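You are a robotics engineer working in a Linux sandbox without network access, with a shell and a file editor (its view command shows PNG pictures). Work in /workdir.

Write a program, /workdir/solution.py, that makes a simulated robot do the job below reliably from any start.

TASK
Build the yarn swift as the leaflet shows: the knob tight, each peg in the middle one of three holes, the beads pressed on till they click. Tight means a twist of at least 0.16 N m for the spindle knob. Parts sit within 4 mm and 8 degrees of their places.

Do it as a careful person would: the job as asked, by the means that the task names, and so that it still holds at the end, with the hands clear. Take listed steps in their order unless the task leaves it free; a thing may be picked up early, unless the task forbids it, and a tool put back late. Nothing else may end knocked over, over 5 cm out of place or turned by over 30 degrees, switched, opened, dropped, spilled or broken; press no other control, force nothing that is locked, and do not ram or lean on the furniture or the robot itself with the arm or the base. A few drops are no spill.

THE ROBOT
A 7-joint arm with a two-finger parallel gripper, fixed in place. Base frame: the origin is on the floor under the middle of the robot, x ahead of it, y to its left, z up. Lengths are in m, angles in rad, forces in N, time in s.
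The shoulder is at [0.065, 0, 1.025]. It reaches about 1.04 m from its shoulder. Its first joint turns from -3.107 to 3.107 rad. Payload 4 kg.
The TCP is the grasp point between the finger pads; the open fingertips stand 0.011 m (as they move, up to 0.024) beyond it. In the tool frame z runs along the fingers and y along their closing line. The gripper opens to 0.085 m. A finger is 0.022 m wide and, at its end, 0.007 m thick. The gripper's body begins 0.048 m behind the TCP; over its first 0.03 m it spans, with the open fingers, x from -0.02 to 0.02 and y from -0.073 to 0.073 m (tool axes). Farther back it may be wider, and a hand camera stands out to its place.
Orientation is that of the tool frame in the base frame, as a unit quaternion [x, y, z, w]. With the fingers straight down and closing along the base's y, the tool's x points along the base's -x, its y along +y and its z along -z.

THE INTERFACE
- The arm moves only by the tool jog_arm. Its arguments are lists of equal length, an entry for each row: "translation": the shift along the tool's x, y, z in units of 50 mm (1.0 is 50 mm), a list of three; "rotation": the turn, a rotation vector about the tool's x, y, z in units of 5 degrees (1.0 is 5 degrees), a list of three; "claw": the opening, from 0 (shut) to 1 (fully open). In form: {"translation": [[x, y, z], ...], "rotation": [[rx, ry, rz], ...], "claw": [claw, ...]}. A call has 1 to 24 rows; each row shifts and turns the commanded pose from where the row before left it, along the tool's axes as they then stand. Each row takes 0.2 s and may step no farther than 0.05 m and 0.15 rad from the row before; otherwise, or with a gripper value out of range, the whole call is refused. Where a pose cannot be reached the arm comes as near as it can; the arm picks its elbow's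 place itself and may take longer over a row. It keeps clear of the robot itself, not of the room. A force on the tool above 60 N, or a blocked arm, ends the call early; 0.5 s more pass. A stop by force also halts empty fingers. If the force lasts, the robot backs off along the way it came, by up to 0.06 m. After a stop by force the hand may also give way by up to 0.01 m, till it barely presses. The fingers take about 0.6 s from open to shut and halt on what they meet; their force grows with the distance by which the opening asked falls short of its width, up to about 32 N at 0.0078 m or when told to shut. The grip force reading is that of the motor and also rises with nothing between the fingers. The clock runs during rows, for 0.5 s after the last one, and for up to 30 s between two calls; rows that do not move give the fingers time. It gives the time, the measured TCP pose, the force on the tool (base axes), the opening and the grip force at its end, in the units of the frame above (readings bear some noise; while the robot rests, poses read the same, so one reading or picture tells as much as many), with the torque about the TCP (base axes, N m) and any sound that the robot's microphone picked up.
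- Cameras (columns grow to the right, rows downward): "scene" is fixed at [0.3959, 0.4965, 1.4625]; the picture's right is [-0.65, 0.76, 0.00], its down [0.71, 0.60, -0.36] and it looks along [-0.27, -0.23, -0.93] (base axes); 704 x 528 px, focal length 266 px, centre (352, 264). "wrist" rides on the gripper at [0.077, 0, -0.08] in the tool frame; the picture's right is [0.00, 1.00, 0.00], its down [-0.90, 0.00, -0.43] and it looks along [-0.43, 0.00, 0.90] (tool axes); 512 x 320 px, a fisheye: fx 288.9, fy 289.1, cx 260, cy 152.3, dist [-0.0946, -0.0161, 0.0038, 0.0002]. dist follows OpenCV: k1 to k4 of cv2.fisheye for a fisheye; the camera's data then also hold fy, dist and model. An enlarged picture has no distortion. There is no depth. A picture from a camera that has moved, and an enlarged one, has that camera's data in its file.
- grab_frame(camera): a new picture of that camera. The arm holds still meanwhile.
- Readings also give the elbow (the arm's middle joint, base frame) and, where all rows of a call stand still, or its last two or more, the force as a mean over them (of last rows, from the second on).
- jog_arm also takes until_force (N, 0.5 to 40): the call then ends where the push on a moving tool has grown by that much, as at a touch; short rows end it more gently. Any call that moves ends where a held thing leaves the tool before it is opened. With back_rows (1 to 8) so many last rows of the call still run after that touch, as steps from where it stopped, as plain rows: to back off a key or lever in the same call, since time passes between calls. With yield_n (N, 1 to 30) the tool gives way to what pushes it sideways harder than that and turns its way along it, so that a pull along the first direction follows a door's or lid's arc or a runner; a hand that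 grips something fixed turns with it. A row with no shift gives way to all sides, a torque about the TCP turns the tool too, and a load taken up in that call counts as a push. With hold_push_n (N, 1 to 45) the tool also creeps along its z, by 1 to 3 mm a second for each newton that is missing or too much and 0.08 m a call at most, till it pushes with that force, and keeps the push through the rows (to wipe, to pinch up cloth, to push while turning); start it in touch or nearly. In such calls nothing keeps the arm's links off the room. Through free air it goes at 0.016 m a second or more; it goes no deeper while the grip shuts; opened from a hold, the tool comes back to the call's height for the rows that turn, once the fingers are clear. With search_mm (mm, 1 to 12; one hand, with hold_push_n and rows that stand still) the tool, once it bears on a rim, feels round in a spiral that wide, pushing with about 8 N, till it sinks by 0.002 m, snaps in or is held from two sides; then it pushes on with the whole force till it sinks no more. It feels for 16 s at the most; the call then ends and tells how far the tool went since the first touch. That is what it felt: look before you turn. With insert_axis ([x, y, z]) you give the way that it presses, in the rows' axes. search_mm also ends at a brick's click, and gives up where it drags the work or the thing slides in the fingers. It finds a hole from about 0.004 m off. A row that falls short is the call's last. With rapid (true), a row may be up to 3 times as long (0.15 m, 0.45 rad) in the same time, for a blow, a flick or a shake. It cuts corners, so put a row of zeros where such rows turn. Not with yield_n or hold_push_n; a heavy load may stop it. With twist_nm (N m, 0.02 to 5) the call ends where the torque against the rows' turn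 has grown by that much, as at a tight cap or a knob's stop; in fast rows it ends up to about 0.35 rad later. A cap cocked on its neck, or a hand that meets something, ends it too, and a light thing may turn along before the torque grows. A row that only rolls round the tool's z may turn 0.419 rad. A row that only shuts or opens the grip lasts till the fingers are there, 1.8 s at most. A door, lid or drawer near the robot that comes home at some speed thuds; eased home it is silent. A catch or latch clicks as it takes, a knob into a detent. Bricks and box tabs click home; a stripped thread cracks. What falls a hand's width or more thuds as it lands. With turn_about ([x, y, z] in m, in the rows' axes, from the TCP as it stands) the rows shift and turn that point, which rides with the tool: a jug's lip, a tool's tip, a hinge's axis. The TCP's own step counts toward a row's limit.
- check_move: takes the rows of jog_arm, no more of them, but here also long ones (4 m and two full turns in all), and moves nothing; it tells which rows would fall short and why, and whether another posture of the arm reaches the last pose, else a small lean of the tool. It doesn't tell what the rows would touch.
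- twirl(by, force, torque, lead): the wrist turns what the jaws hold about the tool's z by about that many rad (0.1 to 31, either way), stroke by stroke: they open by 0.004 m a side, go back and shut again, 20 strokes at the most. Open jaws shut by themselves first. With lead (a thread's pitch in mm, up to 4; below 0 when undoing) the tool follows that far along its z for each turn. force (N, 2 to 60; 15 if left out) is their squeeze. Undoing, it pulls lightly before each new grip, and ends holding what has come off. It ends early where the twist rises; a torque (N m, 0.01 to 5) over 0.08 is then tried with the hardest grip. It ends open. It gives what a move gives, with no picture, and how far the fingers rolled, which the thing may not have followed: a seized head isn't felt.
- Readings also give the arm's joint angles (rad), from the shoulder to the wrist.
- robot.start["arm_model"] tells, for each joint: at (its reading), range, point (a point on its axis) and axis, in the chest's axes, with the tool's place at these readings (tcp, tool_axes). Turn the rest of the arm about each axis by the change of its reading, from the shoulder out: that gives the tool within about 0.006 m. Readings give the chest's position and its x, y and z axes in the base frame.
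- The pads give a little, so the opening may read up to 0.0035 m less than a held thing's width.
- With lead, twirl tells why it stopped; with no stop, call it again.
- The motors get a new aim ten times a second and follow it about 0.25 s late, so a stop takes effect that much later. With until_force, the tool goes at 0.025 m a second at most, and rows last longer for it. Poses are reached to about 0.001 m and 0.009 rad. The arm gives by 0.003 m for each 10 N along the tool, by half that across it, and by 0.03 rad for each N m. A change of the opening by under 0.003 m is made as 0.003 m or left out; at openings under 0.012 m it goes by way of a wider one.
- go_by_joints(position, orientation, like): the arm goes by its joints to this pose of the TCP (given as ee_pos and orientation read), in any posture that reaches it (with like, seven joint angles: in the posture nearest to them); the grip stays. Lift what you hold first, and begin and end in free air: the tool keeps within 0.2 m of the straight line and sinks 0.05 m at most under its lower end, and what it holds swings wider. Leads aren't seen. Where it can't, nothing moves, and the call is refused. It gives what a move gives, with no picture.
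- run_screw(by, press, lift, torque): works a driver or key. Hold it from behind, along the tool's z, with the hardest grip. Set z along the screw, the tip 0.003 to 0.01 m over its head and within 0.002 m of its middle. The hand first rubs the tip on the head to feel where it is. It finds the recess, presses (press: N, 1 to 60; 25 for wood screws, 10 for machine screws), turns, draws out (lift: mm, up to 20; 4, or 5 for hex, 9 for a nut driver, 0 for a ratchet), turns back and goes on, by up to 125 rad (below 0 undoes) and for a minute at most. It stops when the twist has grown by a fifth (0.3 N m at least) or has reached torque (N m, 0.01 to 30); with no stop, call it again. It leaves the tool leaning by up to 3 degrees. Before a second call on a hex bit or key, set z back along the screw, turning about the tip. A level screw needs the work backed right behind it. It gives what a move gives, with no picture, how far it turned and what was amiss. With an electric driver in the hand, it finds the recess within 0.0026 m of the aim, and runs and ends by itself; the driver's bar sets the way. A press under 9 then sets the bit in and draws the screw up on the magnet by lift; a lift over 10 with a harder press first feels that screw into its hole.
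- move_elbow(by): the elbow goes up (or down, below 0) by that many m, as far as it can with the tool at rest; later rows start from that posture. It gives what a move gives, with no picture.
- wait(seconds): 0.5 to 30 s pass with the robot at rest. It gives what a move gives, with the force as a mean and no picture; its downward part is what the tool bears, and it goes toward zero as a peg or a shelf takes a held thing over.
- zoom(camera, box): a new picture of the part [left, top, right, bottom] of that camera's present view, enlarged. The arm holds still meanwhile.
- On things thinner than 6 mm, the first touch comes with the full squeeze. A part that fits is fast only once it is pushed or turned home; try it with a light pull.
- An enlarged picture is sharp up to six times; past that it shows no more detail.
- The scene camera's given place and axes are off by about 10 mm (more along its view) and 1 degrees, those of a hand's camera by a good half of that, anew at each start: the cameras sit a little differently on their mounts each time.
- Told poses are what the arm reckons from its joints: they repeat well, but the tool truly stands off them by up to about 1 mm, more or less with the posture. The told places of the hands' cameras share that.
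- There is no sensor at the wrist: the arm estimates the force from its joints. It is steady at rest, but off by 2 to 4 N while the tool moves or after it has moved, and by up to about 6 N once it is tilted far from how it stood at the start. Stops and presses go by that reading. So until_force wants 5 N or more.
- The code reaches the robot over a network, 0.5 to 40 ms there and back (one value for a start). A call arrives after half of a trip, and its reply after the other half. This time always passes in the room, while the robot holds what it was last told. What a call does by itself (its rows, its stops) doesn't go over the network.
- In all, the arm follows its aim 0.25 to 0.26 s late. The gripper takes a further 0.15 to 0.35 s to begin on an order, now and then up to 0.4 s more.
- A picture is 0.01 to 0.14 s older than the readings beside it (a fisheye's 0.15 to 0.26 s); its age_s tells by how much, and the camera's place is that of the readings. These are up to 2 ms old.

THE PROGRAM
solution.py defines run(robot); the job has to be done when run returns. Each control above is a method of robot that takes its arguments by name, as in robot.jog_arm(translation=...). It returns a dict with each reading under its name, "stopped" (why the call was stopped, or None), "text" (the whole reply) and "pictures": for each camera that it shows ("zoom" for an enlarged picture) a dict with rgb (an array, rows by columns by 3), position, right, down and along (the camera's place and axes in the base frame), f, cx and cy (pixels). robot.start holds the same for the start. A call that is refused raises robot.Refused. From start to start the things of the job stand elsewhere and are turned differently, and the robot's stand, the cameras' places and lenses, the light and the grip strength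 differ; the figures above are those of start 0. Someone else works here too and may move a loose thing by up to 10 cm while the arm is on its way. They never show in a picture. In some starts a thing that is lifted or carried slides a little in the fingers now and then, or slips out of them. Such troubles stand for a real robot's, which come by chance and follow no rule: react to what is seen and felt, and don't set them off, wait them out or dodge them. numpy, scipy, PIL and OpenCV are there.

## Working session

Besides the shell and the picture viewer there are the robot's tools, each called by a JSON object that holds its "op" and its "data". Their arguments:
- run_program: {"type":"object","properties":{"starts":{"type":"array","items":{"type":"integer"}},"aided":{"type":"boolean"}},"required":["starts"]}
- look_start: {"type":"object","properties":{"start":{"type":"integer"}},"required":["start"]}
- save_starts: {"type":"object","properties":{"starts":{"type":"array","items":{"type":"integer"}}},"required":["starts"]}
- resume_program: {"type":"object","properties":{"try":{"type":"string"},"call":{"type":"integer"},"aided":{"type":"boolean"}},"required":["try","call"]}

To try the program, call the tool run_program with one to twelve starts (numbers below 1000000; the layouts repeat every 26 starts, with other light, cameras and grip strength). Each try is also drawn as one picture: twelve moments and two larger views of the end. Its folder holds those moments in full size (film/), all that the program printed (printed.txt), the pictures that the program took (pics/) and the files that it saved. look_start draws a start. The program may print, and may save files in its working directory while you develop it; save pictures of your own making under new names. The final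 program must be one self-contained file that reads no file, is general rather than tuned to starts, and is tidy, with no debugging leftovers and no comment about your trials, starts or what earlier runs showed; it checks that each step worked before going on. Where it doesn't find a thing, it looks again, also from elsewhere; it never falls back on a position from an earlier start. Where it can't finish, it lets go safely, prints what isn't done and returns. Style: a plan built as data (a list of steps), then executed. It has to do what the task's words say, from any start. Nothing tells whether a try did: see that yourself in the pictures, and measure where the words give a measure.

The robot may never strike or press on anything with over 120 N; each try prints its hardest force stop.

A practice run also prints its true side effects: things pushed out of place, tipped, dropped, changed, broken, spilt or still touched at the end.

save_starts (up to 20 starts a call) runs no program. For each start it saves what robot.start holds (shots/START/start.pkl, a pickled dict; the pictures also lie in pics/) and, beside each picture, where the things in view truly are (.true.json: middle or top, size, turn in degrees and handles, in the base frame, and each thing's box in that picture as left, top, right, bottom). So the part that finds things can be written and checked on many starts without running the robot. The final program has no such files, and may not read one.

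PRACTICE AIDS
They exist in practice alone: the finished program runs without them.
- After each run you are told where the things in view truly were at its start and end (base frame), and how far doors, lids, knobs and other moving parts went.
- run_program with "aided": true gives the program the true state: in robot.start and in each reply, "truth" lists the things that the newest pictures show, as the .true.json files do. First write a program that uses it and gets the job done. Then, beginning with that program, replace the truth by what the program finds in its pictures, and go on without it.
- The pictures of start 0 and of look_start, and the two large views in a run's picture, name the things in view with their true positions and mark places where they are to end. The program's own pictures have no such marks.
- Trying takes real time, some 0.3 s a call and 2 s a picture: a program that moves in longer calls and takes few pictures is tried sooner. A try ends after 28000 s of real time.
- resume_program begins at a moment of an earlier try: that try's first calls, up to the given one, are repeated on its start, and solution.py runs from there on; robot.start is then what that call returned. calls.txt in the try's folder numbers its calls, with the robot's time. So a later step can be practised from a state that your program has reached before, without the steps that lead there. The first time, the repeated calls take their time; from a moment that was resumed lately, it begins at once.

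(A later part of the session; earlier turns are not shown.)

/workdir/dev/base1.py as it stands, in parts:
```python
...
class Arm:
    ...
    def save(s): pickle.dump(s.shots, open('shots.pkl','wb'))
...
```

{"op": "run_program", "data": {"starts": [45,46,47,48,49,50,51,65,66,67]}}

```text
start 45: the program ran to its end; ended at 1402 s after 948 calls; force stops 0; side effects: none; picture: runs/064_start45/film.png
truly, at the start (base frame, m): swift base middle [0.48, 0.534, 0.794], turned 139.0 degrees; ball bearing middle [0.517, 0.235, 0.745], turned 1.0 degrees; thrust washer middle [0.599, 0.418, 0.744], turned 35.0 degrees; brass collar middle [0.356, 0.453, 0.746], turned -131.0 degrees; pale arm middle [0.303, 0.376, 0.751], turned -44.0 degrees; dark arm middle [0.239, 0.353, 0.751], turned -43.0 degrees; yarn peg middle [0.549, 0.077, 0.795], turned 172.0 degrees; yarn rest disc middle [-0.007, 0.742, 0.745], turned -107.0 degrees; yarn peg middle [0.556, 0.126, 0.795], turned 172.0 degrees; yarn rest disc middle [-0.085, 0.664, 0.745], turned 174.0 degrees; yarn peg middle [0.599, 0.07, 0.795], turned 172.0 degrees; yarn rest disc middle [-0.005, 0.575, 0.745], turned 87.0 degrees; yarn peg middle [0.606, 0.119, 0.795], turned 172.0 degrees; yarn rest disc middle [0.353, 0.621, 0.745], turned 35.0 degrees; spindle knob middle [0.509, 0.375, 0.749], turned 31.0 degrees; peg bead middle [0.298, 0.557, 0.75], turned -48.0 degrees
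truly, at the end (base frame, m): swift base middle [0.481, 0.534, 0.794], turned 139.0 degrees; thrust washer middle [0.481, 0.534, 0.797], turned 56.0 degrees; brass collar middle [0.481, 0.534, 0.83], turned -142.0 degrees; pale arm middle [0.48, 0.534, 0.813], turned -175.0 degrees; dark arm middle [0.481, 0.534, 0.813], turned -85.0 degrees; yarn peg middle [0.62, 0.547, 0.857], turned 174.0 degrees; yarn rest disc middle [0.467, 0.673, 0.829], turned -117.0 degrees; yarn peg middle [0.468, 0.673, 0.857], turned -94.0 degrees; yarn rest disc middle [0.341, 0.521, 0.829], turned 171.0 degrees; yarn peg middle [0.341, 0.521, 0.857], turned -108.0 degrees; yarn rest disc middle [0.619, 0.547, 0.829], turned 2.0 degrees; yarn peg middle [0.494, 0.395, 0.857], turned 163.0 degrees; yarn rest disc middle [0.495, 0.395, 0.829], turned 50.0 degrees; spindle knob middle [0.481, 0.534, 0.846], turned 69.0 degrees; peg bead middle [0.62, 0.547, 0.909], turned -117.0 degrees; peg bead middle [0.468, 0.673, 0.909], turned 18.0 degrees
The yarn swift is built.

start 46: the program ran to its end; ended at 1449 s after 957 calls; force stops 0; side effects: none; picture: runs/064_start46/film.png
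truly, at the start (base frame, m): swift base middle [0.479, 0.419, 0.794], turned -105.0 degrees; ball bearing middle [0.807, 0.045, 0.745], turned 63.0 degrees; thrust washer middle [0.74, 0.254, 0.744], turned 163.0 degrees; brass collar middle [0.636, 0.32, 0.746], turned 55.0 degrees; pale arm middle [0.315, 0.366, 0.751], turned -43.0 degrees; dark arm middle [0.327, 0.228, 0.751], turned -50.0 degrees; yarn peg middle [0.549, 0.046, 0.795], turned 119.0 degrees; yarn rest disc middle [0.109, 0.466, 0.745], turned 170.0 degrees; yarn peg middle [0.592, 0.07, 0.795], turned 119.0 degrees; yarn rest disc middle [0.006, 0.659, 0.745], turned 132.0 degrees; yarn peg middle [0.573, 0.002, 0.795], turned 119.0 degrees; yarn rest disc middle [0.357, 0.565, 0.745], turned 27.0 degrees; yarn peg middle [0.616, 0.026, 0.795], turned 119.0 degrees; yarn rest disc middle [0.123, 0.581, 0.745], turned -106.0 degrees; spindle knob middle [0.602, 0.214, 0.749], turned 53.0 degrees; peg bead middle [0.285, 0.489, 0.75], turned 79.0 degrees
truly, at the end (base frame, m): swift base middle [0.478, 0.418, 0.794], turned -105.0 degrees; brass collar middle [0.479, 0.419, 0.83], turned 53.0 degrees; pale arm middle [0.478, 0.418, 0.813], turned -178.0 degrees; dark arm middle [0.479, 0.419, 0.813], turned 92.0 degrees; yarn peg middle [0.618, 0.424, 0.857], turned 120.0 degrees; yarn rest disc middle [0.618, 0.424, 0.829], turned 101.0 degrees; yarn peg middle [0.339, 0.412, 0.857], turned -149.0 degrees; yarn rest disc middle [0.484, 0.28, 0.829], turned 45.0 degrees; yarn peg middle [0.473, 0.558, 0.857], turned -149.0 degrees; yarn rest disc middle [0.339, 0.412, 0.829], turned 46.0 degrees; yarn peg middle [0.484, 0.279, 0.857], turned 120.0 degrees; yarn rest disc middle [0.473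, 0.558, 0.829], turned -89.0 degrees; spindle knob middle [0.478, 0.418, 0.846], turned 64.0 degrees; peg bead middle [0.484, 0.279, 0.909], turned -97.0 degrees; peg bead middle [0.618, 0.424, 0.909], turned -157.0 degrees; peg bead middle [0.339, 0.412, 0.909], turned 117.0 degrees
ball bearing on the spindle: the ball bearing doesn't go on
brass collar on the arms: the fingers missed the brass collar
brass collar on the arms: the brass collar has been moved
bead 4 on its peg: the part slipped out of the fingers
The yarn swift is built.

start 47: the program ran to its end; ended at 1453 s after 984 calls; force stops 0; side effects: none; picture: runs/064_start47/film.png
truly, at the start (base frame, m): swift base middle [0.502, 0.456, 0.794], turned -48.0 degrees; ball bearing middle [0.769, 0.257, 0.745], turned 62.0 degrees; thrust washer middle [0.672, 0.301, 0.744], turned -162.0 degrees; brass collar middle [0.712, 0.151, 0.746], turned -135.0 degrees; pale arm middle [0.379, 0.373, 0.751], turned -47.0 degrees; dark arm middle [0.3, 0.313, 0.751], turned 137.0 degrees; yarn peg middle [0.56, 0.182, 0.795], turned 122.0 degrees; yarn rest disc middle [0.483, 0.646, 0.745], turned -57.0 degrees; yarn peg middle [0.602, 0.209, 0.795], turned 122.0 degrees; yarn rest disc middle [0.184, 0.786, 0.745], turned 113.0 degrees; yarn peg middle [0.587, 0.14, 0.795], turned 122.0 degrees; yarn rest disc middle [0.408, 0.549, 0.745], turned 144.0 degrees; yarn peg middle [0.629, 0.166, 0.795], turned 122.0 degrees; yarn rest disc middle [0.28, 0.697, 0.745], turned 78.0 degrees; spindle knob middle [0.608, 0.535, 0.749], turned -91.0 degrees; peg bead middle [0.363, 0.616, 0.75], turned 23.0 degrees
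truly, at the end (base frame, m): swift base middle [0.503, 0.456, 0.794], turned -48.0 degrees; brass collar middle [0.503, 0.457, 0.83], turned -105.0 degrees; pale arm middle [0.503, 0.457, 0.813], turned 165.0 degrees; dark arm middle [0.503, 0.457, 0.813], turned 75.0 degrees; yarn peg middle [0.638, 0.421, 0.857], turned -164.0 degrees; yarn rest disc middle [0.467, 0.322, 0.829], turned 3.0 degrees; yarn peg middle [0.368, 0.492, 0.857], turned -163.0 degrees; yarn rest disc middle [0.367, 0.493, 0.829], turned 114.0 degrees; yarn peg middle [0.538, 0.592, 0.857], turned -177.0 degrees; yarn rest disc middle [0.637, 0.422, 0.829], turned 168.0 degrees; yarn peg middle [0.467, 0.322, 0.857], turned -179.0 degrees; yarn rest disc middle [0.539, 0.592, 0.829], turned 94.0 degrees; spindle knob middle [0.503, 0.456, 0.846], turned -117.0 degrees; peg bead middle [0.368, 0.492, 0.909], turned 38.0 degrees; peg bead middle [0.538, 0.592, 0.909], turned -91.0 degrees; peg bead middle [0.638, 0.421, 0.909], turned -45.0 degrees
The yarn swift is built.

start 48: the program ran to its end; ended at 1468 s after 986 calls; force stops 0; side effects: none; picture: runs/064_start48/film.png
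truly, at the start (base frame, m): swift base middle [0.431, 0.603, 0.794], turned 42.0 degrees; ball bearing middle [0.541, 0.122, 0.745], turned -45.0 degrees; thrust washer middle [0.686, 0.209, 0.744], turned -54.0 degrees; brass collar middle [0.507, 0.401, 0.746], turned -35.0 degrees; pale arm middle [0.274, 0.449, 0.751], turned -43.0 degrees; dark arm middle [0.162, 0.44, 0.751], turned -46.0 degrees; yarn peg middle [0.454, 0.252, 0.795], turned 100.0 degrees; yarn rest disc middle [0.093, 0.714, 0.745], turned 122.0 degrees; yarn peg middle [0.503, 0.261, 0.795], turned 100.0 degrees; yarn rest disc middle [-0.028, 0.682, 0.745], turned -155.0 degrees; yarn peg middle [0.463, 0.203, 0.795], turned 100.0 degrees; yarn rest disc middle [0.254, 0.832, 0.745], turned 118.0 degrees; yarn peg middle [0.512, 0.212, 0.795], turned 100.0 degrees; yarn rest disc middle [0.267, 0.567, 0.745], turned 31.0 degrees; spindle knob middle [0.58, 0.47, 0.749], turned 113.0 degrees; peg bead middle [0.222, 0.621, 0.75], turned -90.0 degrees
truly, at the end (base frame, m): swift base middle [0.403, 0.574, 0.794], turned 46.0 degrees; thrust washer middle [0.404, 0.574, 0.797], turned -10.0 degrees; brass collar middle [0.403, 0.574, 0.83], turned -6.0 degrees; pale arm middle [0.404, 0.574, 0.813], turned 179.0 degrees; dark arm middle [0.404, 0.574, 0.813], turned -91.0 degrees; yarn peg middle [0.406, 0.714, 0.857], turned 159.0 degrees; yarn rest disc middle [0.544, 0.573, 0.829], turned 135.0 degrees; yarn peg middle [0.402, 0.435, 0.857], turned 160.0 degrees; yarn rest disc middle [0.405, 0.714, 0.829], turned -168.0 degrees; yarn peg middle [0.543, 0.573, 0.857], turned 158.0 degrees; yarn rest disc middle [0.264, 0.577, 0.829], turned 132.0 degrees; yarn peg middle [0.264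, 0.577, 0.857], turned 160.0 degrees; yarn rest disc middle [0.402, 0.435, 0.829], turned 91.0 degrees; spindle knob middle [0.403, 0.574, 0.846], turned 115.0 degrees; peg bead middle [0.543, 0.573, 0.909], turned -91.0 degrees; peg bead middle [0.402, 0.435, 0.909], turned 43.0 degrees
ball bearing on the spindle: the ball bearing doesn't go on
The yarn swift is built.

start 49: the program ran to its end; ended at 1465 s after 955 calls; force stops 0; side effects: none; picture: runs/064_start49/film.png
truly, at the start (base frame, m): swift base middle [0.384, 0.444, 0.794], turned -45.0 degrees; ball bearing middle [0.555, 0.351, 0.745], turned 88.0 degrees; thrust washer middle [0.505, 0.245, 0.744], turned -175.0 degrees; brass collar middle [0.674, 0.293, 0.746], turned -114.0 degrees; pale arm middle [0.264, 0.392, 0.751], turned -47.0 degrees; dark arm middle [0.271, 0.28, 0.751], turned -42.0 degrees; yarn peg middle [0.624, 0.104, 0.795], turned 106.0 degrees; yarn rest disc middle [0.257, 0.578, 0.745], turned 118.0 degrees; yarn peg middle [0.673, 0.117, 0.795], turned 106.0 degrees; yarn rest disc middle [0.051, 0.492, 0.745], turned 102.0 degrees; yarn peg middle [0.638, 0.055, 0.795], turned 106.0 degrees; yarn rest disc middle [0.093, 0.596, 0.745], turned -83.0 degrees; yarn peg middle [0.686, 0.069, 0.795], turned 106.0 degrees; yarn rest disc middle [-0.012, 0.593, 0.745], turned 46.0 degrees; spindle knob middle [0.562, 0.168, 0.749], turned 122.0 degrees; peg bead middle [0.333, 0.613, 0.75], turned -78.0 degrees
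truly, at the end (base frame, m): swift base middle [0.384, 0.444, 0.794], turned -45.0 degrees; brass collar middle [0.384, 0.444, 0.83], turned -105.0 degrees; pale arm middle [0.384, 0.444, 0.813], turned 175.0 degrees; dark arm middle [0.384, 0.444, 0.813], turned -95.0 degrees; yarn peg middle [0.524, 0.432, 0.857], turned -155.0 degrees; yarn rest disc middle [0.373, 0.305, 0.829], turned 85.0 degrees; yarn peg middle [0.245, 0.456, 0.857], turned -154.0 degrees; yarn rest disc middle [0.524, 0.431, 0.829], turned 99.0 degrees; yarn peg middle [0.396, 0.583, 0.857], turned -170.0 degrees; yarn rest disc middle [0.396, 0.583, 0.829], turned -74.0 degrees; yarn peg middle [0.373, 0.305, 0.857], turned -172.0 degrees; yarn rest disc middle [0.246, 0.456, 0.829], turned 41.0 degrees; spindle knob middle [0.384, 0.444, 0.846], turned 146.0 degrees; peg bead middle [0.373, 0.305, 0.909], turned -23.0 degrees; peg bead middle [0.524, 0.432, 0.909], turned 163.0 degrees; peg bead middle [0.396, 0.583, 0.909], turned -118.0 degrees
disc 4 over its peg: the part slipped out of the fingers
The yarn swift is built.

start 50: the program ran to its end; ended at 1430 s after 921 calls; force stops 0; side effects: none; picture: runs/064_start50/film.png
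truly, at the start (base frame, m): swift base middle [0.41, 0.454, 0.794], turned 69.0 degrees; ball bearing middle [0.679, 0.218, 0.745], turned 99.0 degrees; thrust washer middle [0.56, 0.026, 0.744], turned 141.0 degrees; brass collar middle [0.539, 0.323, 0.746], turned 132.0 degrees; pale arm middle [0.332, 0.332, 0.751], turned -42.0 degrees; dark arm middle [0.247, 0.319, 0.751], turned -42.0 degrees; yarn peg middle [0.472, 0.127, 0.795], turned 133.0 degrees; yarn rest disc middle [0.195, 0.583, 0.745], turned 74.0 degrees; yarn peg middle [0.508, 0.161, 0.795], turned 133.0 degrees; yarn rest disc middle [0.042, 0.532, 0.745], turned -143.0 degrees; yarn peg middle [0.506, 0.09, 0.795], turned 133.0 degrees; yarn rest disc middle [0.029, 0.729, 0.745], turned -15.0 degrees; yarn peg middle [0.543, 0.124, 0.795], turned 133.0 degrees; yarn rest disc middle [0.222, 0.757, 0.745], turned -26.0 degrees; spindle knob middle [0.597, 0.289, 0.749], turned 169.0 degrees; peg bead middle [0.276, 0.539, 0.75], turned -92.0 degrees
truly, at the end (base frame, m): swift base middle [0.41, 0.454, 0.794], turned 69.0 degrees; brass collar middle [0.41, 0.455, 0.83], turned 146.0 degrees; pale arm middle [0.411, 0.455, 0.813], turned 178.0 degrees; dark arm middle [0.411, 0.455, 0.813], turned -92.0 degrees; yarn peg middle [0.55, 0.451, 0.857], turned 116.0 degrees; yarn rest disc middle [0.414, 0.595, 0.829], turned 87.0 degrees; yarn peg middle [0.414, 0.594, 0.857], turned -157.0 degrees; yarn rest disc middle [0.55, 0.451, 0.829], turned 130.0 degrees; yarn peg middle [0.271, 0.459, 0.857], turned -137.0 degrees; yarn rest disc middle [0.407, 0.316, 0.829], turned -107.0 degrees; yarn peg middle [0.407, 0.315, 0.857], turned 115.0 degrees; yarn rest disc middle [0.271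, 0.459, 0.829], turned -13.0 degrees; spindle knob middle [0.41, 0.454, 0.846], turned -174.0 degrees; peg bead middle [0.407, 0.315, 0.909], turned -66.0 degrees; peg bead middle [0.271, 0.459, 0.909], turned -163.0 degrees; peg bead middle [0.55, 0.451, 0.909], turned -124.0 degrees
ball bearing on the spindle: the part slipped out of the fingers
ball bearing on the spindle: the ball bearing doesn't go on
The yarn swift is built.

start 51: the program ran to its end; ended at 1382 s after 931 calls; force stops 0; side effects: none; picture: runs/064_start51/film.png
truly, at the start (base frame, m): swift base middle [0.399, 0.592, 0.794], turned 77.0 degrees; ball bearing middle [0.574, 0.417, 0.745], turned -68.0 degrees; thrust washer middle [0.535, 0.232, 0.744], turned -35.0 degrees; brass collar middle [0.474, 0.365, 0.746], turned 178.0 degrees; pale arm middle [0.271, 0.416, 0.751], turned -44.0 degrees; dark arm middle [0.249, 0.326, 0.751], turned -45.0 degrees; yarn peg middle [0.609, 0.148, 0.795], turned 151.0 degrees; yarn rest disc middle [0.088, 0.511, 0.745], turned 38.0 degrees; yarn peg middle [0.633, 0.191, 0.795], turned 151.0 degrees; yarn rest disc middle [0.002, 0.637, 0.745], turned 33.0 degrees; yarn peg middle [0.653, 0.123, 0.795], turned 151.0 degrees; yarn rest disc middle [0.303, 0.753, 0.745], turned 35.0 degrees; yarn peg middle [0.677, 0.167, 0.795], turned 151.0 degrees; yarn rest disc middle [0.076, 0.693, 0.745], turned 33.0 degrees; spindle knob middle [0.507, 0.473, 0.749], turned 108.0 degrees; peg bead middle [0.227, 0.623, 0.75], turned -143.0 degrees
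truly, at the end (base frame, m): swift base middle [0.399, 0.592, 0.794], turned 77.0 degrees; thrust washer middle [0.4, 0.592, 0.797], turned 11.0 degrees; brass collar middle [0.4, 0.592, 0.83], turned 165.0 degrees; pale arm middle [0.4, 0.592, 0.813], turned -179.0 degrees; dark arm middle [0.4, 0.592, 0.813], turned -89.0 degrees; yarn peg middle [0.539, 0.594, 0.857], turned -135.0 degrees; yarn rest disc middle [0.54, 0.595, 0.829], turned 53.0 degrees; yarn peg middle [0.397, 0.731, 0.857], turned -134.0 degrees; yarn rest disc middle [0.397, 0.731, 0.829], turned 31.0 degrees; yarn peg middle [0.26, 0.59, 0.857], turned -133.0 degrees; yarn rest disc middle [0.403, 0.452, 0.829], turned 47.0 degrees; yarn peg middle [0.402, 0.452, 0.857], turned -134.0 degrees; yarn rest disc middle [0.26, 0.591, 0.829], turned 42.0 degrees; spindle knob middle [0.399, 0.592, 0.846], turned 116.0 degrees; peg bead middle [0.539, 0.594, 0.909], turned -125.0 degrees; peg bead middle [0.402, 0.452, 0.909], turned 85.0 degrees
ball bearing on the spindle: the ball bearing doesn't go on
The yarn swift is built.

start 65: the program ran to its end; ended at 1808 s after 1207 calls; force stops 0; side effects: none; picture: runs/064_start65/film.png
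truly, at the start (base frame, m): swift base middle [0.454, 0.483, 0.794], turned -36.0 degrees; ball bearing middle [0.688, 0.376, 0.745], turned 1.0 degrees; thrust washer middle [0.544, 0.269, 0.744], turned -142.0 degrees; brass collar middle [0.33, 0.621, 0.746], turned 97.0 degrees; pale arm middle [0.329, 0.402, 0.751], turned -44.0 degrees; dark arm middle [0.239, 0.375, 0.751], turned -44.0 degrees; yarn peg middle [0.534, 0.109, 0.795], turned 135.0 degrees; yarn rest disc middle [0.254, 0.587, 0.745], turned -160.0 degrees; yarn peg middle [0.57, 0.145, 0.795], turned 135.0 degrees; yarn rest disc middle [0.108, 0.634, 0.745], turned 130.0 degrees; yarn peg middle [0.57, 0.074, 0.795], turned 135.0 degrees; yarn rest disc middle [0.187, 0.693, 0.745], turned -23.0 degrees; yarn peg middle [0.605, 0.11, 0.795], turned 135.0 degrees; yarn rest disc middle [0.041, 0.689, 0.745], turned -87.0 degrees; spindle knob middle [0.568, 0.367, 0.749], turned 57.0 degrees; peg bead middle [0.406, 0.7, 0.75], turned -70.0 degrees
truly, at the end (base frame, m): swift base middle [0.453, 0.482, 0.794], turned -37.0 degrees; brass collar middle [0.454, 0.483, 0.83], turned 79.0 degrees; pale arm middle [0.453, 0.482, 0.813], turned -169.0 degrees; dark arm middle [0.454, 0.482, 0.813], turned -79.0 degrees; yarn peg middle [0.59, 0.51, 0.857], turned 146.0 degrees; yarn rest disc middle [0.48, 0.345, 0.829], turned -134.0 degrees; yarn peg middle [0.316, 0.454, 0.857], turned -139.0 degrees; yarn rest disc middle [0.59, 0.511, 0.829], turned 66.0 degrees; yarn peg middle [0.427, 0.62, 0.857], turned -124.0 degrees; yarn rest disc middle [0.316, 0.454, 0.829], turned -3.0 degrees; yarn peg middle [0.48, 0.345, 0.857], turned 146.0 degrees; yarn rest disc middle [0.427, 0.62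, 0.829], turned -76.0 degrees; spindle knob middle [0.453, 0.482, 0.846], turned 73.0 degrees; peg bead middle [0.59, 0.51, 0.909], turned -119.0 degrees; peg bead middle [0.427, 0.62, 0.909], turned -164.0 degrees; peg bead middle [0.316, 0.454, 0.909], turned 109.0 degrees
calibrate the hand camera: too few views of the disc
ball bearing on the spindle: the ball bearing doesn't go on
dark arm across it, notch down: the dark arm doesn't go on
The yarn swift is built.

start 66: the program ran to its end; ended at 1412 s after 952 calls; force stops 0; side effects: none; picture: runs/064_start66/film.png
truly, at the start (base frame, m): swift base middle [0.451, 0.493, 0.794], turned 57.0 degrees; ball bearing middle [0.654, 0.018, 0.745], turned 30.0 degrees; thrust washer middle [0.577, 0.394, 0.744], turned -149.0 degrees; brass collar middle [0.516, 0.32, 0.746], turned 39.0 degrees; pale arm middle [0.368, 0.348, 0.751], turned -45.0 degrees; dark arm middle [0.246, 0.357, 0.751], turned -44.0 degrees; yarn peg middle [0.575, 0.147, 0.795], turned 140.0 degrees; yarn rest disc middle [0.079, 0.629, 0.745], turned -38.0 degrees; yarn peg middle [0.607, 0.185, 0.795], turned 140.0 degrees; yarn rest disc middle [0.069, 0.532, 0.745], turned -139.0 degrees; yarn peg middle [0.613, 0.115, 0.795], turned 140.0 degrees; yarn rest disc middle [0.189, 0.868, 0.745], turned 48.0 degrees; yarn peg middle [0.646, 0.153, 0.795], turned 140.0 degrees; yarn rest disc middle [0.303, 0.627, 0.745], turned -49.0 degrees; spindle knob middle [0.686, 0.332, 0.749], turned -51.0 degrees; peg bead middle [0.353, 0.567, 0.75], turned 170.0 degrees
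truly, at the end (base frame, m): swift base middle [0.451, 0.493, 0.794], turned 57.0 degrees; brass collar middle [0.452, 0.493, 0.83], turned 50.0 degrees; pale arm middle [0.452, 0.493, 0.813], turned 161.0 degrees; dark arm middle [0.452, 0.493, 0.813], turned -109.0 degrees; yarn peg middle [0.583, 0.447, 0.857], turned -165.0 degrees; yarn rest disc middle [0.497, 0.625, 0.829], turned -41.0 degrees; yarn peg middle [0.497, 0.625, 0.858], turned -164.0 degrees; yarn rest disc middle [0.583, 0.447, 0.829], turned -144.0 degrees; yarn peg middle [0.32, 0.539, 0.857], turned -150.0 degrees; yarn rest disc middle [0.407, 0.361, 0.829], turned 44.0 degrees; yarn peg middle [0.407, 0.361, 0.857], turned -162.0 degrees; yarn rest disc middle [0.32, 0.539, 0.829], turned -57.0 degrees; spindle knob middle [0.451, 0.493, 0.846], turned -32.0 degrees; peg bead middle [0.497, 0.625, 0.909], turned -178.0 degrees; peg bead middle [0.407, 0.361, 0.909], turned -66.0 degrees; peg bead middle [0.583, 0.447, 0.909], turned -146.0 degrees
make room round the base: the fingers missed the spindle knob
make room round the base: the spindle knob has been moved
The yarn swift is built.

start 67: the program ran to its end; ended at 1496 s after 989 calls; force stops 0; side effects: none; picture: runs/064_start67/film.png
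truly, at the start (base frame, m): swift base middle [0.519, 0.52, 0.794], turned 18.0 degrees; ball bearing middle [0.784, 0.073, 0.745], turned 91.0 degrees; thrust washer middle [0.485, 0.149, 0.744], turned -173.0 degrees; brass collar middle [0.449, 0.367, 0.746], turned 65.0 degrees; pale arm middle [0.358, 0.371, 0.751], turned -45.0 degrees; dark arm middle [0.301, 0.331, 0.751], turned -41.0 degrees; yarn peg middle [0.551, 0.105, 0.795], turned 135.0 degrees; yarn rest disc middle [0.185, 0.596, 0.745], turned -151.0 degrees; yarn peg middle [0.586, 0.14, 0.795], turned 135.0 degrees; yarn rest disc middle [0.097, 0.519, 0.745], turned 80.0 degrees; yarn peg middle [0.586, 0.069, 0.795], turned 135.0 degrees; yarn rest disc middle [0.326, 0.536, 0.745], turned 46.0 degrees; yarn peg middle [0.622, 0.105, 0.795], turned 135.0 degrees; yarn rest disc middle [0.22, 0.781, 0.745], turned 52.0 degrees; spindle knob middle [0.637, 0.232, 0.749], turned -73.0 degrees; peg bead middle [0.326, 0.664, 0.75], turned 44.0 degrees
truly, at the end (base frame, m): swift base middle [0.527, 0.495, 0.794], turned 15.0 degrees; thrust washer middle [0.527, 0.496, 0.797], turned -137.0 degrees; brass collar middle [0.527, 0.496, 0.83], turned 113.0 degrees; pale arm middle [0.527, 0.496, 0.813], turned 168.0 degrees; dark arm middle [0.527, 0.496, 0.813], turned -102.0 degrees; yarn peg middle [0.664, 0.467, 0.857], turned -147.0 degrees; yarn rest disc middle [0.556, 0.632, 0.829], turned -148.0 degrees; yarn peg middle [0.39, 0.524, 0.857], turned -162.0 degrees; yarn rest disc middle [0.664, 0.467, 0.829], turned 83.0 degrees; yarn peg middle [0.555, 0.632, 0.857], turned -148.0 degrees; yarn rest disc middle [0.499, 0.359, 0.829], turned 133.0 degrees; yarn peg middle [0.499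, 0.359, 0.857], turned -147.0 degrees; yarn rest disc middle [0.39, 0.524, 0.829], turned 40.0 degrees; spindle knob middle [0.527, 0.495, 0.846], turned -38.0 degrees; peg bead middle [0.664, 0.467, 0.909], turned 62.0 degrees; peg bead middle [0.499, 0.359, 0.909], turned -100.0 degrees
disc 3 over its peg: the fingers missed the yarn rest disc
disc 3 over its peg: the yarn rest disc has been moved
The yarn swift is built.
```

```bash
cd /workdir && cmp solution.py runs/064_start67/solution.py && cmp solution.py runs/061_start19/solution.py && echo "solution.py = tested file"; grep -nE "open\(|pickle|truth|imwrite|_LOG|TODO|start [0-9]" solution.py; awk 'length>120' solution.py | wc -l; python3 - <<'E'
import glob
from PIL import Image, ImageDraw
ds = sorted(glob.glob('runs/061_start*')) + sorted(glob.glob('runs/064_start*'))
W = Image.new('RGB', (5*400, 4*300))
for k, d in enumerate(ds):
    im = Image.open(sorted(glob.glob(d + '/film/*.png'))[-1]).convert('RGB')
    if k == 0: print(im.size)
    w, h = im.size
    im = im.crop((int(.1*w), int(.35*h), int(.75*w), h)).resize((400, 300), Image.LANCZOS)
    ImageDraw.Draw(im).text((4, 4), d[5:], fill=(0, 255, 0))
    W.paste(im, ((k % 5)*400, (k//5)*300))
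W.save('/tmp/ends.png')
E
for d in runs/061_start* runs/064_start*; do echo "$d: $(tr '\n' '|' < $d/printed.txt | cut -c1-330)"; done
```

```text
solution.py = tested file
0
(640, 400)
runs/061_start19: dark arm across it, notch down: the part slipped out of the fingers|dark arm across it, notch down: the hand met something on its way|dark arm across it, notch down: the dark arm doesn't go on|dark arm across it, notch down: the dark arm doesn't go on|dark arm across it, notch down: the dark arm doesn't go on|disc 4 over its peg
runs/061_start20: ball bearing on the spindle: the ball bearing doesn't go on|The yarn swift is built.|
runs/061_start21: The yarn swift is built.|
runs/061_start22: make room round the base: the base isn't where it was|pale arm, notch up: the part slipped out of the fingers|The yarn swift is built.|
runs/061_start23: disc 2 over its peg: the fingers missed the yarn rest disc|disc 2 over its peg: the yarn rest disc has been moved|The yarn swift is built.|
runs/061_start24: ball bearing on the spindle: the ball bearing doesn't go on|The yarn swift is built.|
runs/061_start25: ball bearing on the spindle: the ball bearing doesn't go on|The yarn swift is built.|
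runs/064_start45: The yarn swift is built.|
runs/064_start46: ball bearing on the spindle: the ball bearing doesn't go on|brass collar on the arms: the fingers missed the brass collar|brass collar on the arms: the brass collar has been moved|bead 4 on its peg: the part slipped out of the fingers|The yarn swift is built.|
runs/064_start47: The yarn swift is built.|
runs/064_start48: ball bearing on the spindle: the ball bearing doesn't go on|The yarn swift is built.|
runs/064_start49: disc 4 over its peg: the part slipped out of the fingers|The yarn swift is built.|
runs/064_start50: ball bearing on the spindle: the part slipped out of the fingers|ball bearing on the spindle: the ball bearing doesn't go on|The yarn swift is built.|
runs/064_start51: ball bearing on the spindle: the ball bearing doesn't go on|The yarn swift is built.|
runs/064_start65: calibrate the hand camera: too few views of the disc|ball bearing on the spindle: the ball bearing doesn't go on|dark arm across it, notch down: the dark arm doesn't go on|The yarn swift is built.|
runs/064_start66: make room round the base: the fingers missed the spindle knob|make room round the base: the spindle knob has been moved|The yarn swift is built.|
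runs/064_start67: disc 3 over its peg: the fingers missed the yarn rest disc|disc 3 over its peg: the yarn rest disc has been moved|The yarn swift is built.|
```

View /tmp/ends.png

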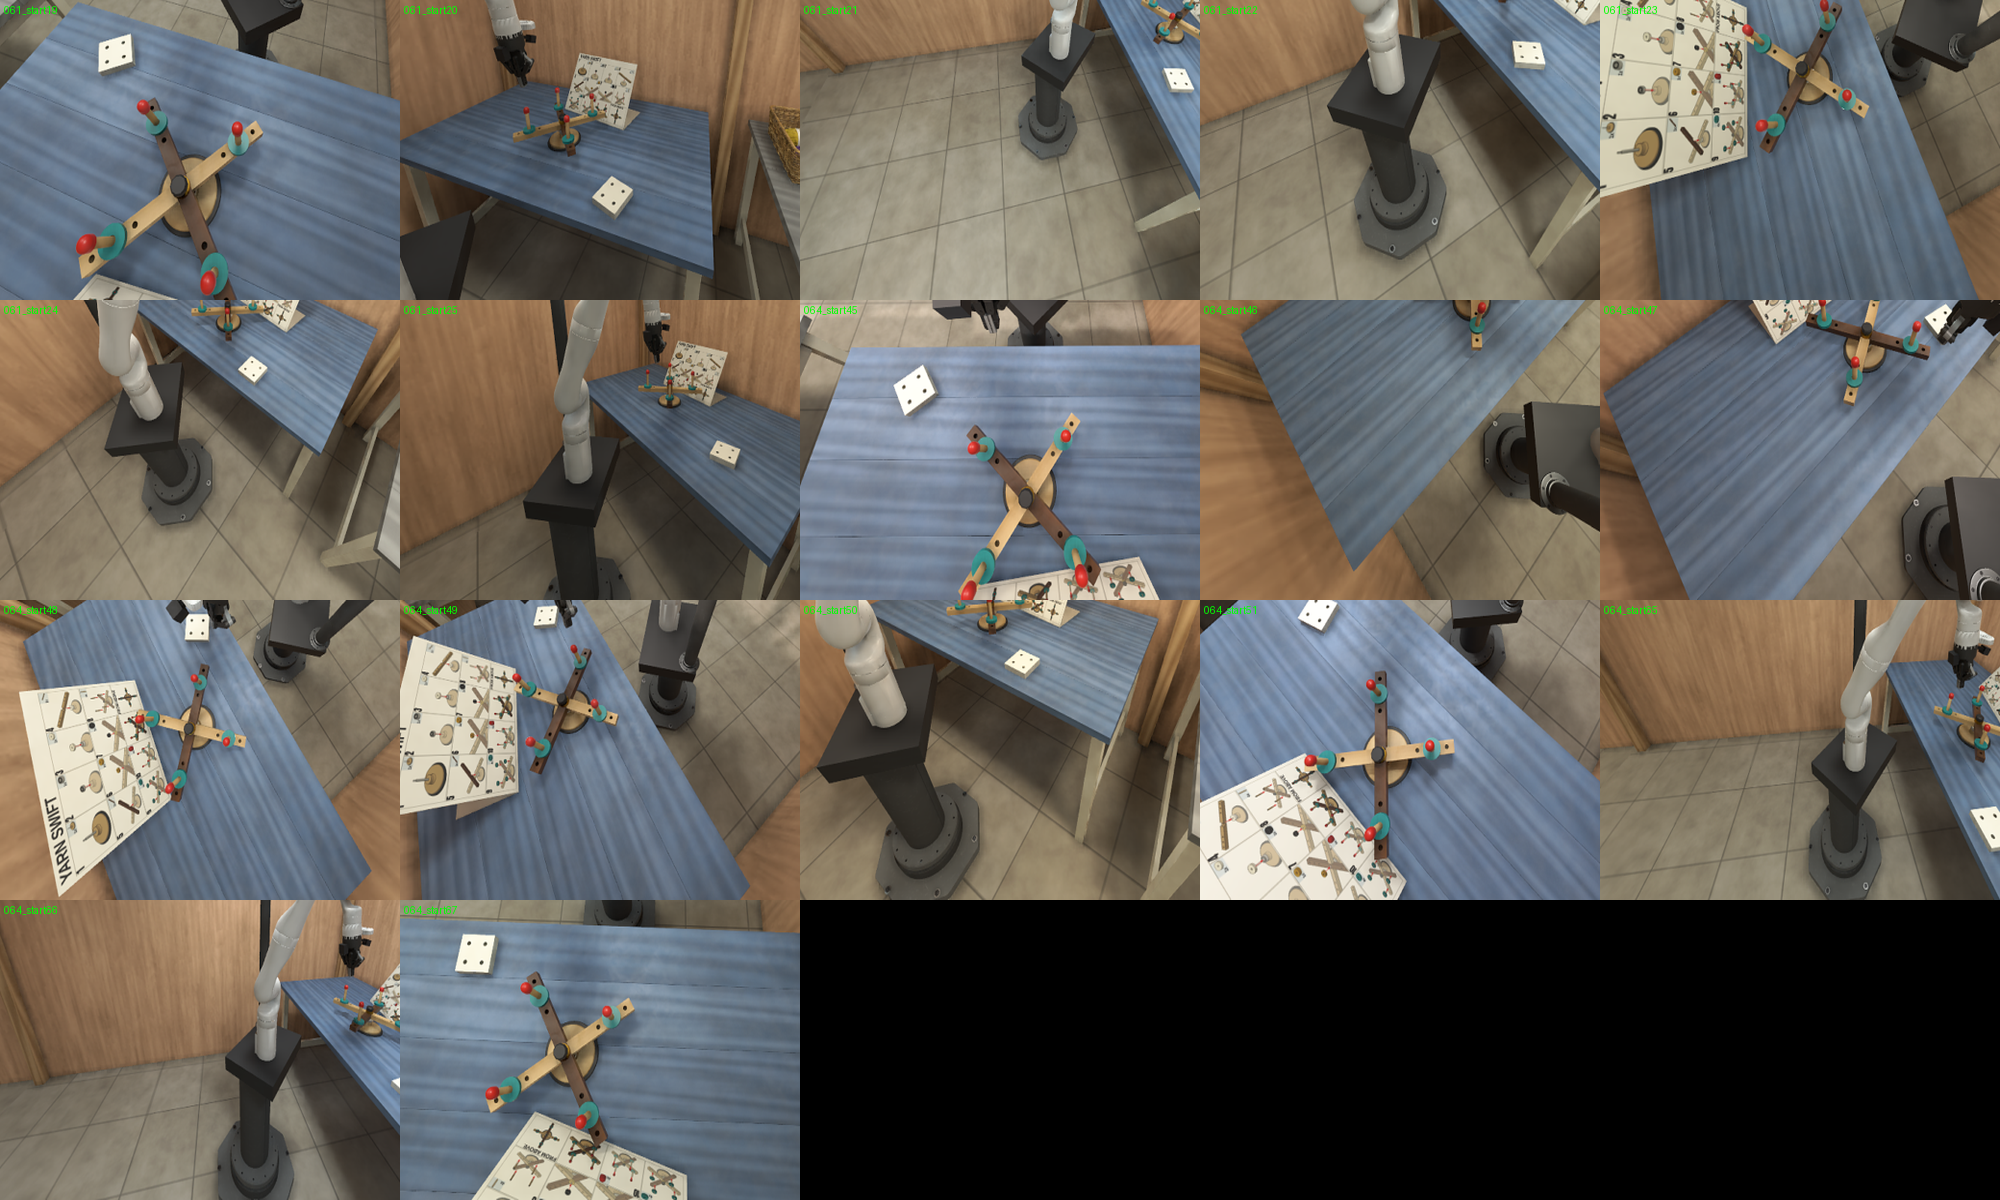

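```bash
cd /workdir && python3 - <<'E'
import glob, numpy as np
from PIL import Image, ImageDraw
ds = ['061_start21','061_start22','061_start24','061_start25','064_start46','064_start47','064_start50','064_start65','064_start66']
W = Image.new('RGB', (3*480, 3*380))
for k, d in enumerate(ds):
    im = Image.open(sorted(glob.glob('runs/' + d + '/film/*.png'))[-1]).convert('RGB')
    a = np.asarray(im).astype(float)
    ys, xs = np.nonzero((a[..., 0] > 140) & (a[..., 0] > 2.6*a[..., 1]) & (a[..., 0] > 2.6*a[..., 2]))
    x, y = int((np.percentile(xs, 5) + np.percentile(xs, 95))/2), int((np.percentile(ys, 5) + np.percentile(ys, 95))/2) + 10
    im = im.crop((x-96, y-76, x+96, y+76)).resize((480, 380), Image.LANCZOS)
    ImageDraw.Draw(im).text((4, 4), d, fill=(0, 255, 0))
    W.paste(im, ((k % 3)*480, (k//3)*380))
W.save('/tmp/ends2.png')
E
```

```text
(no output)
```

View /tmp/ends2.png

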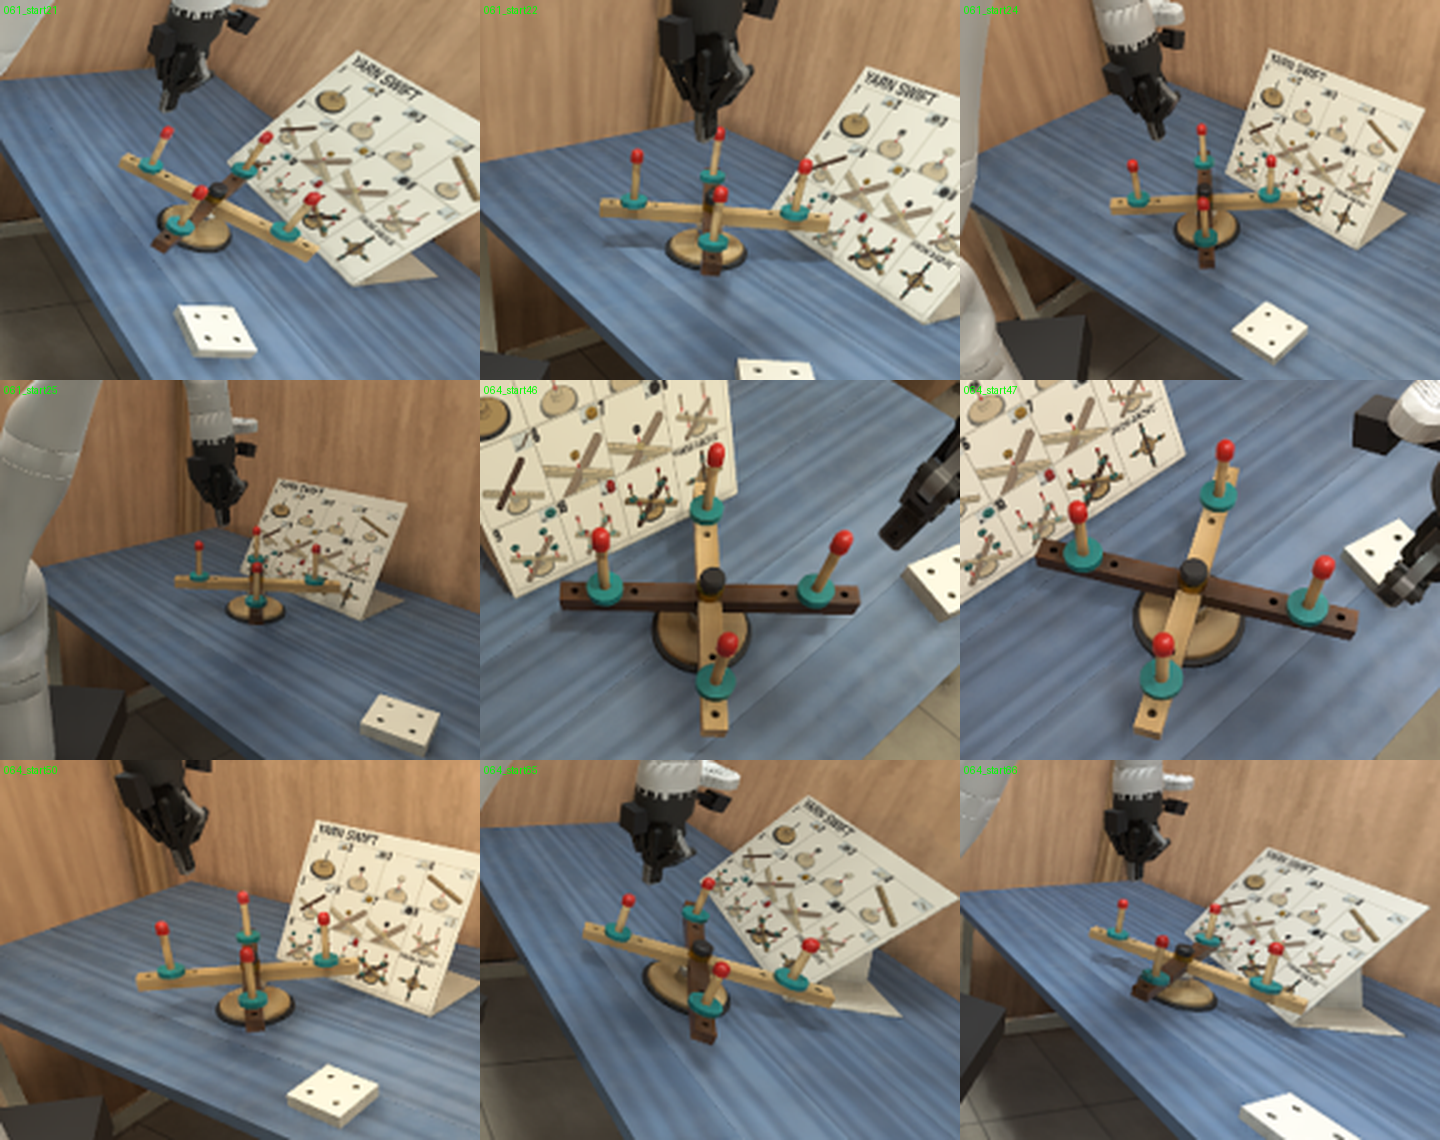

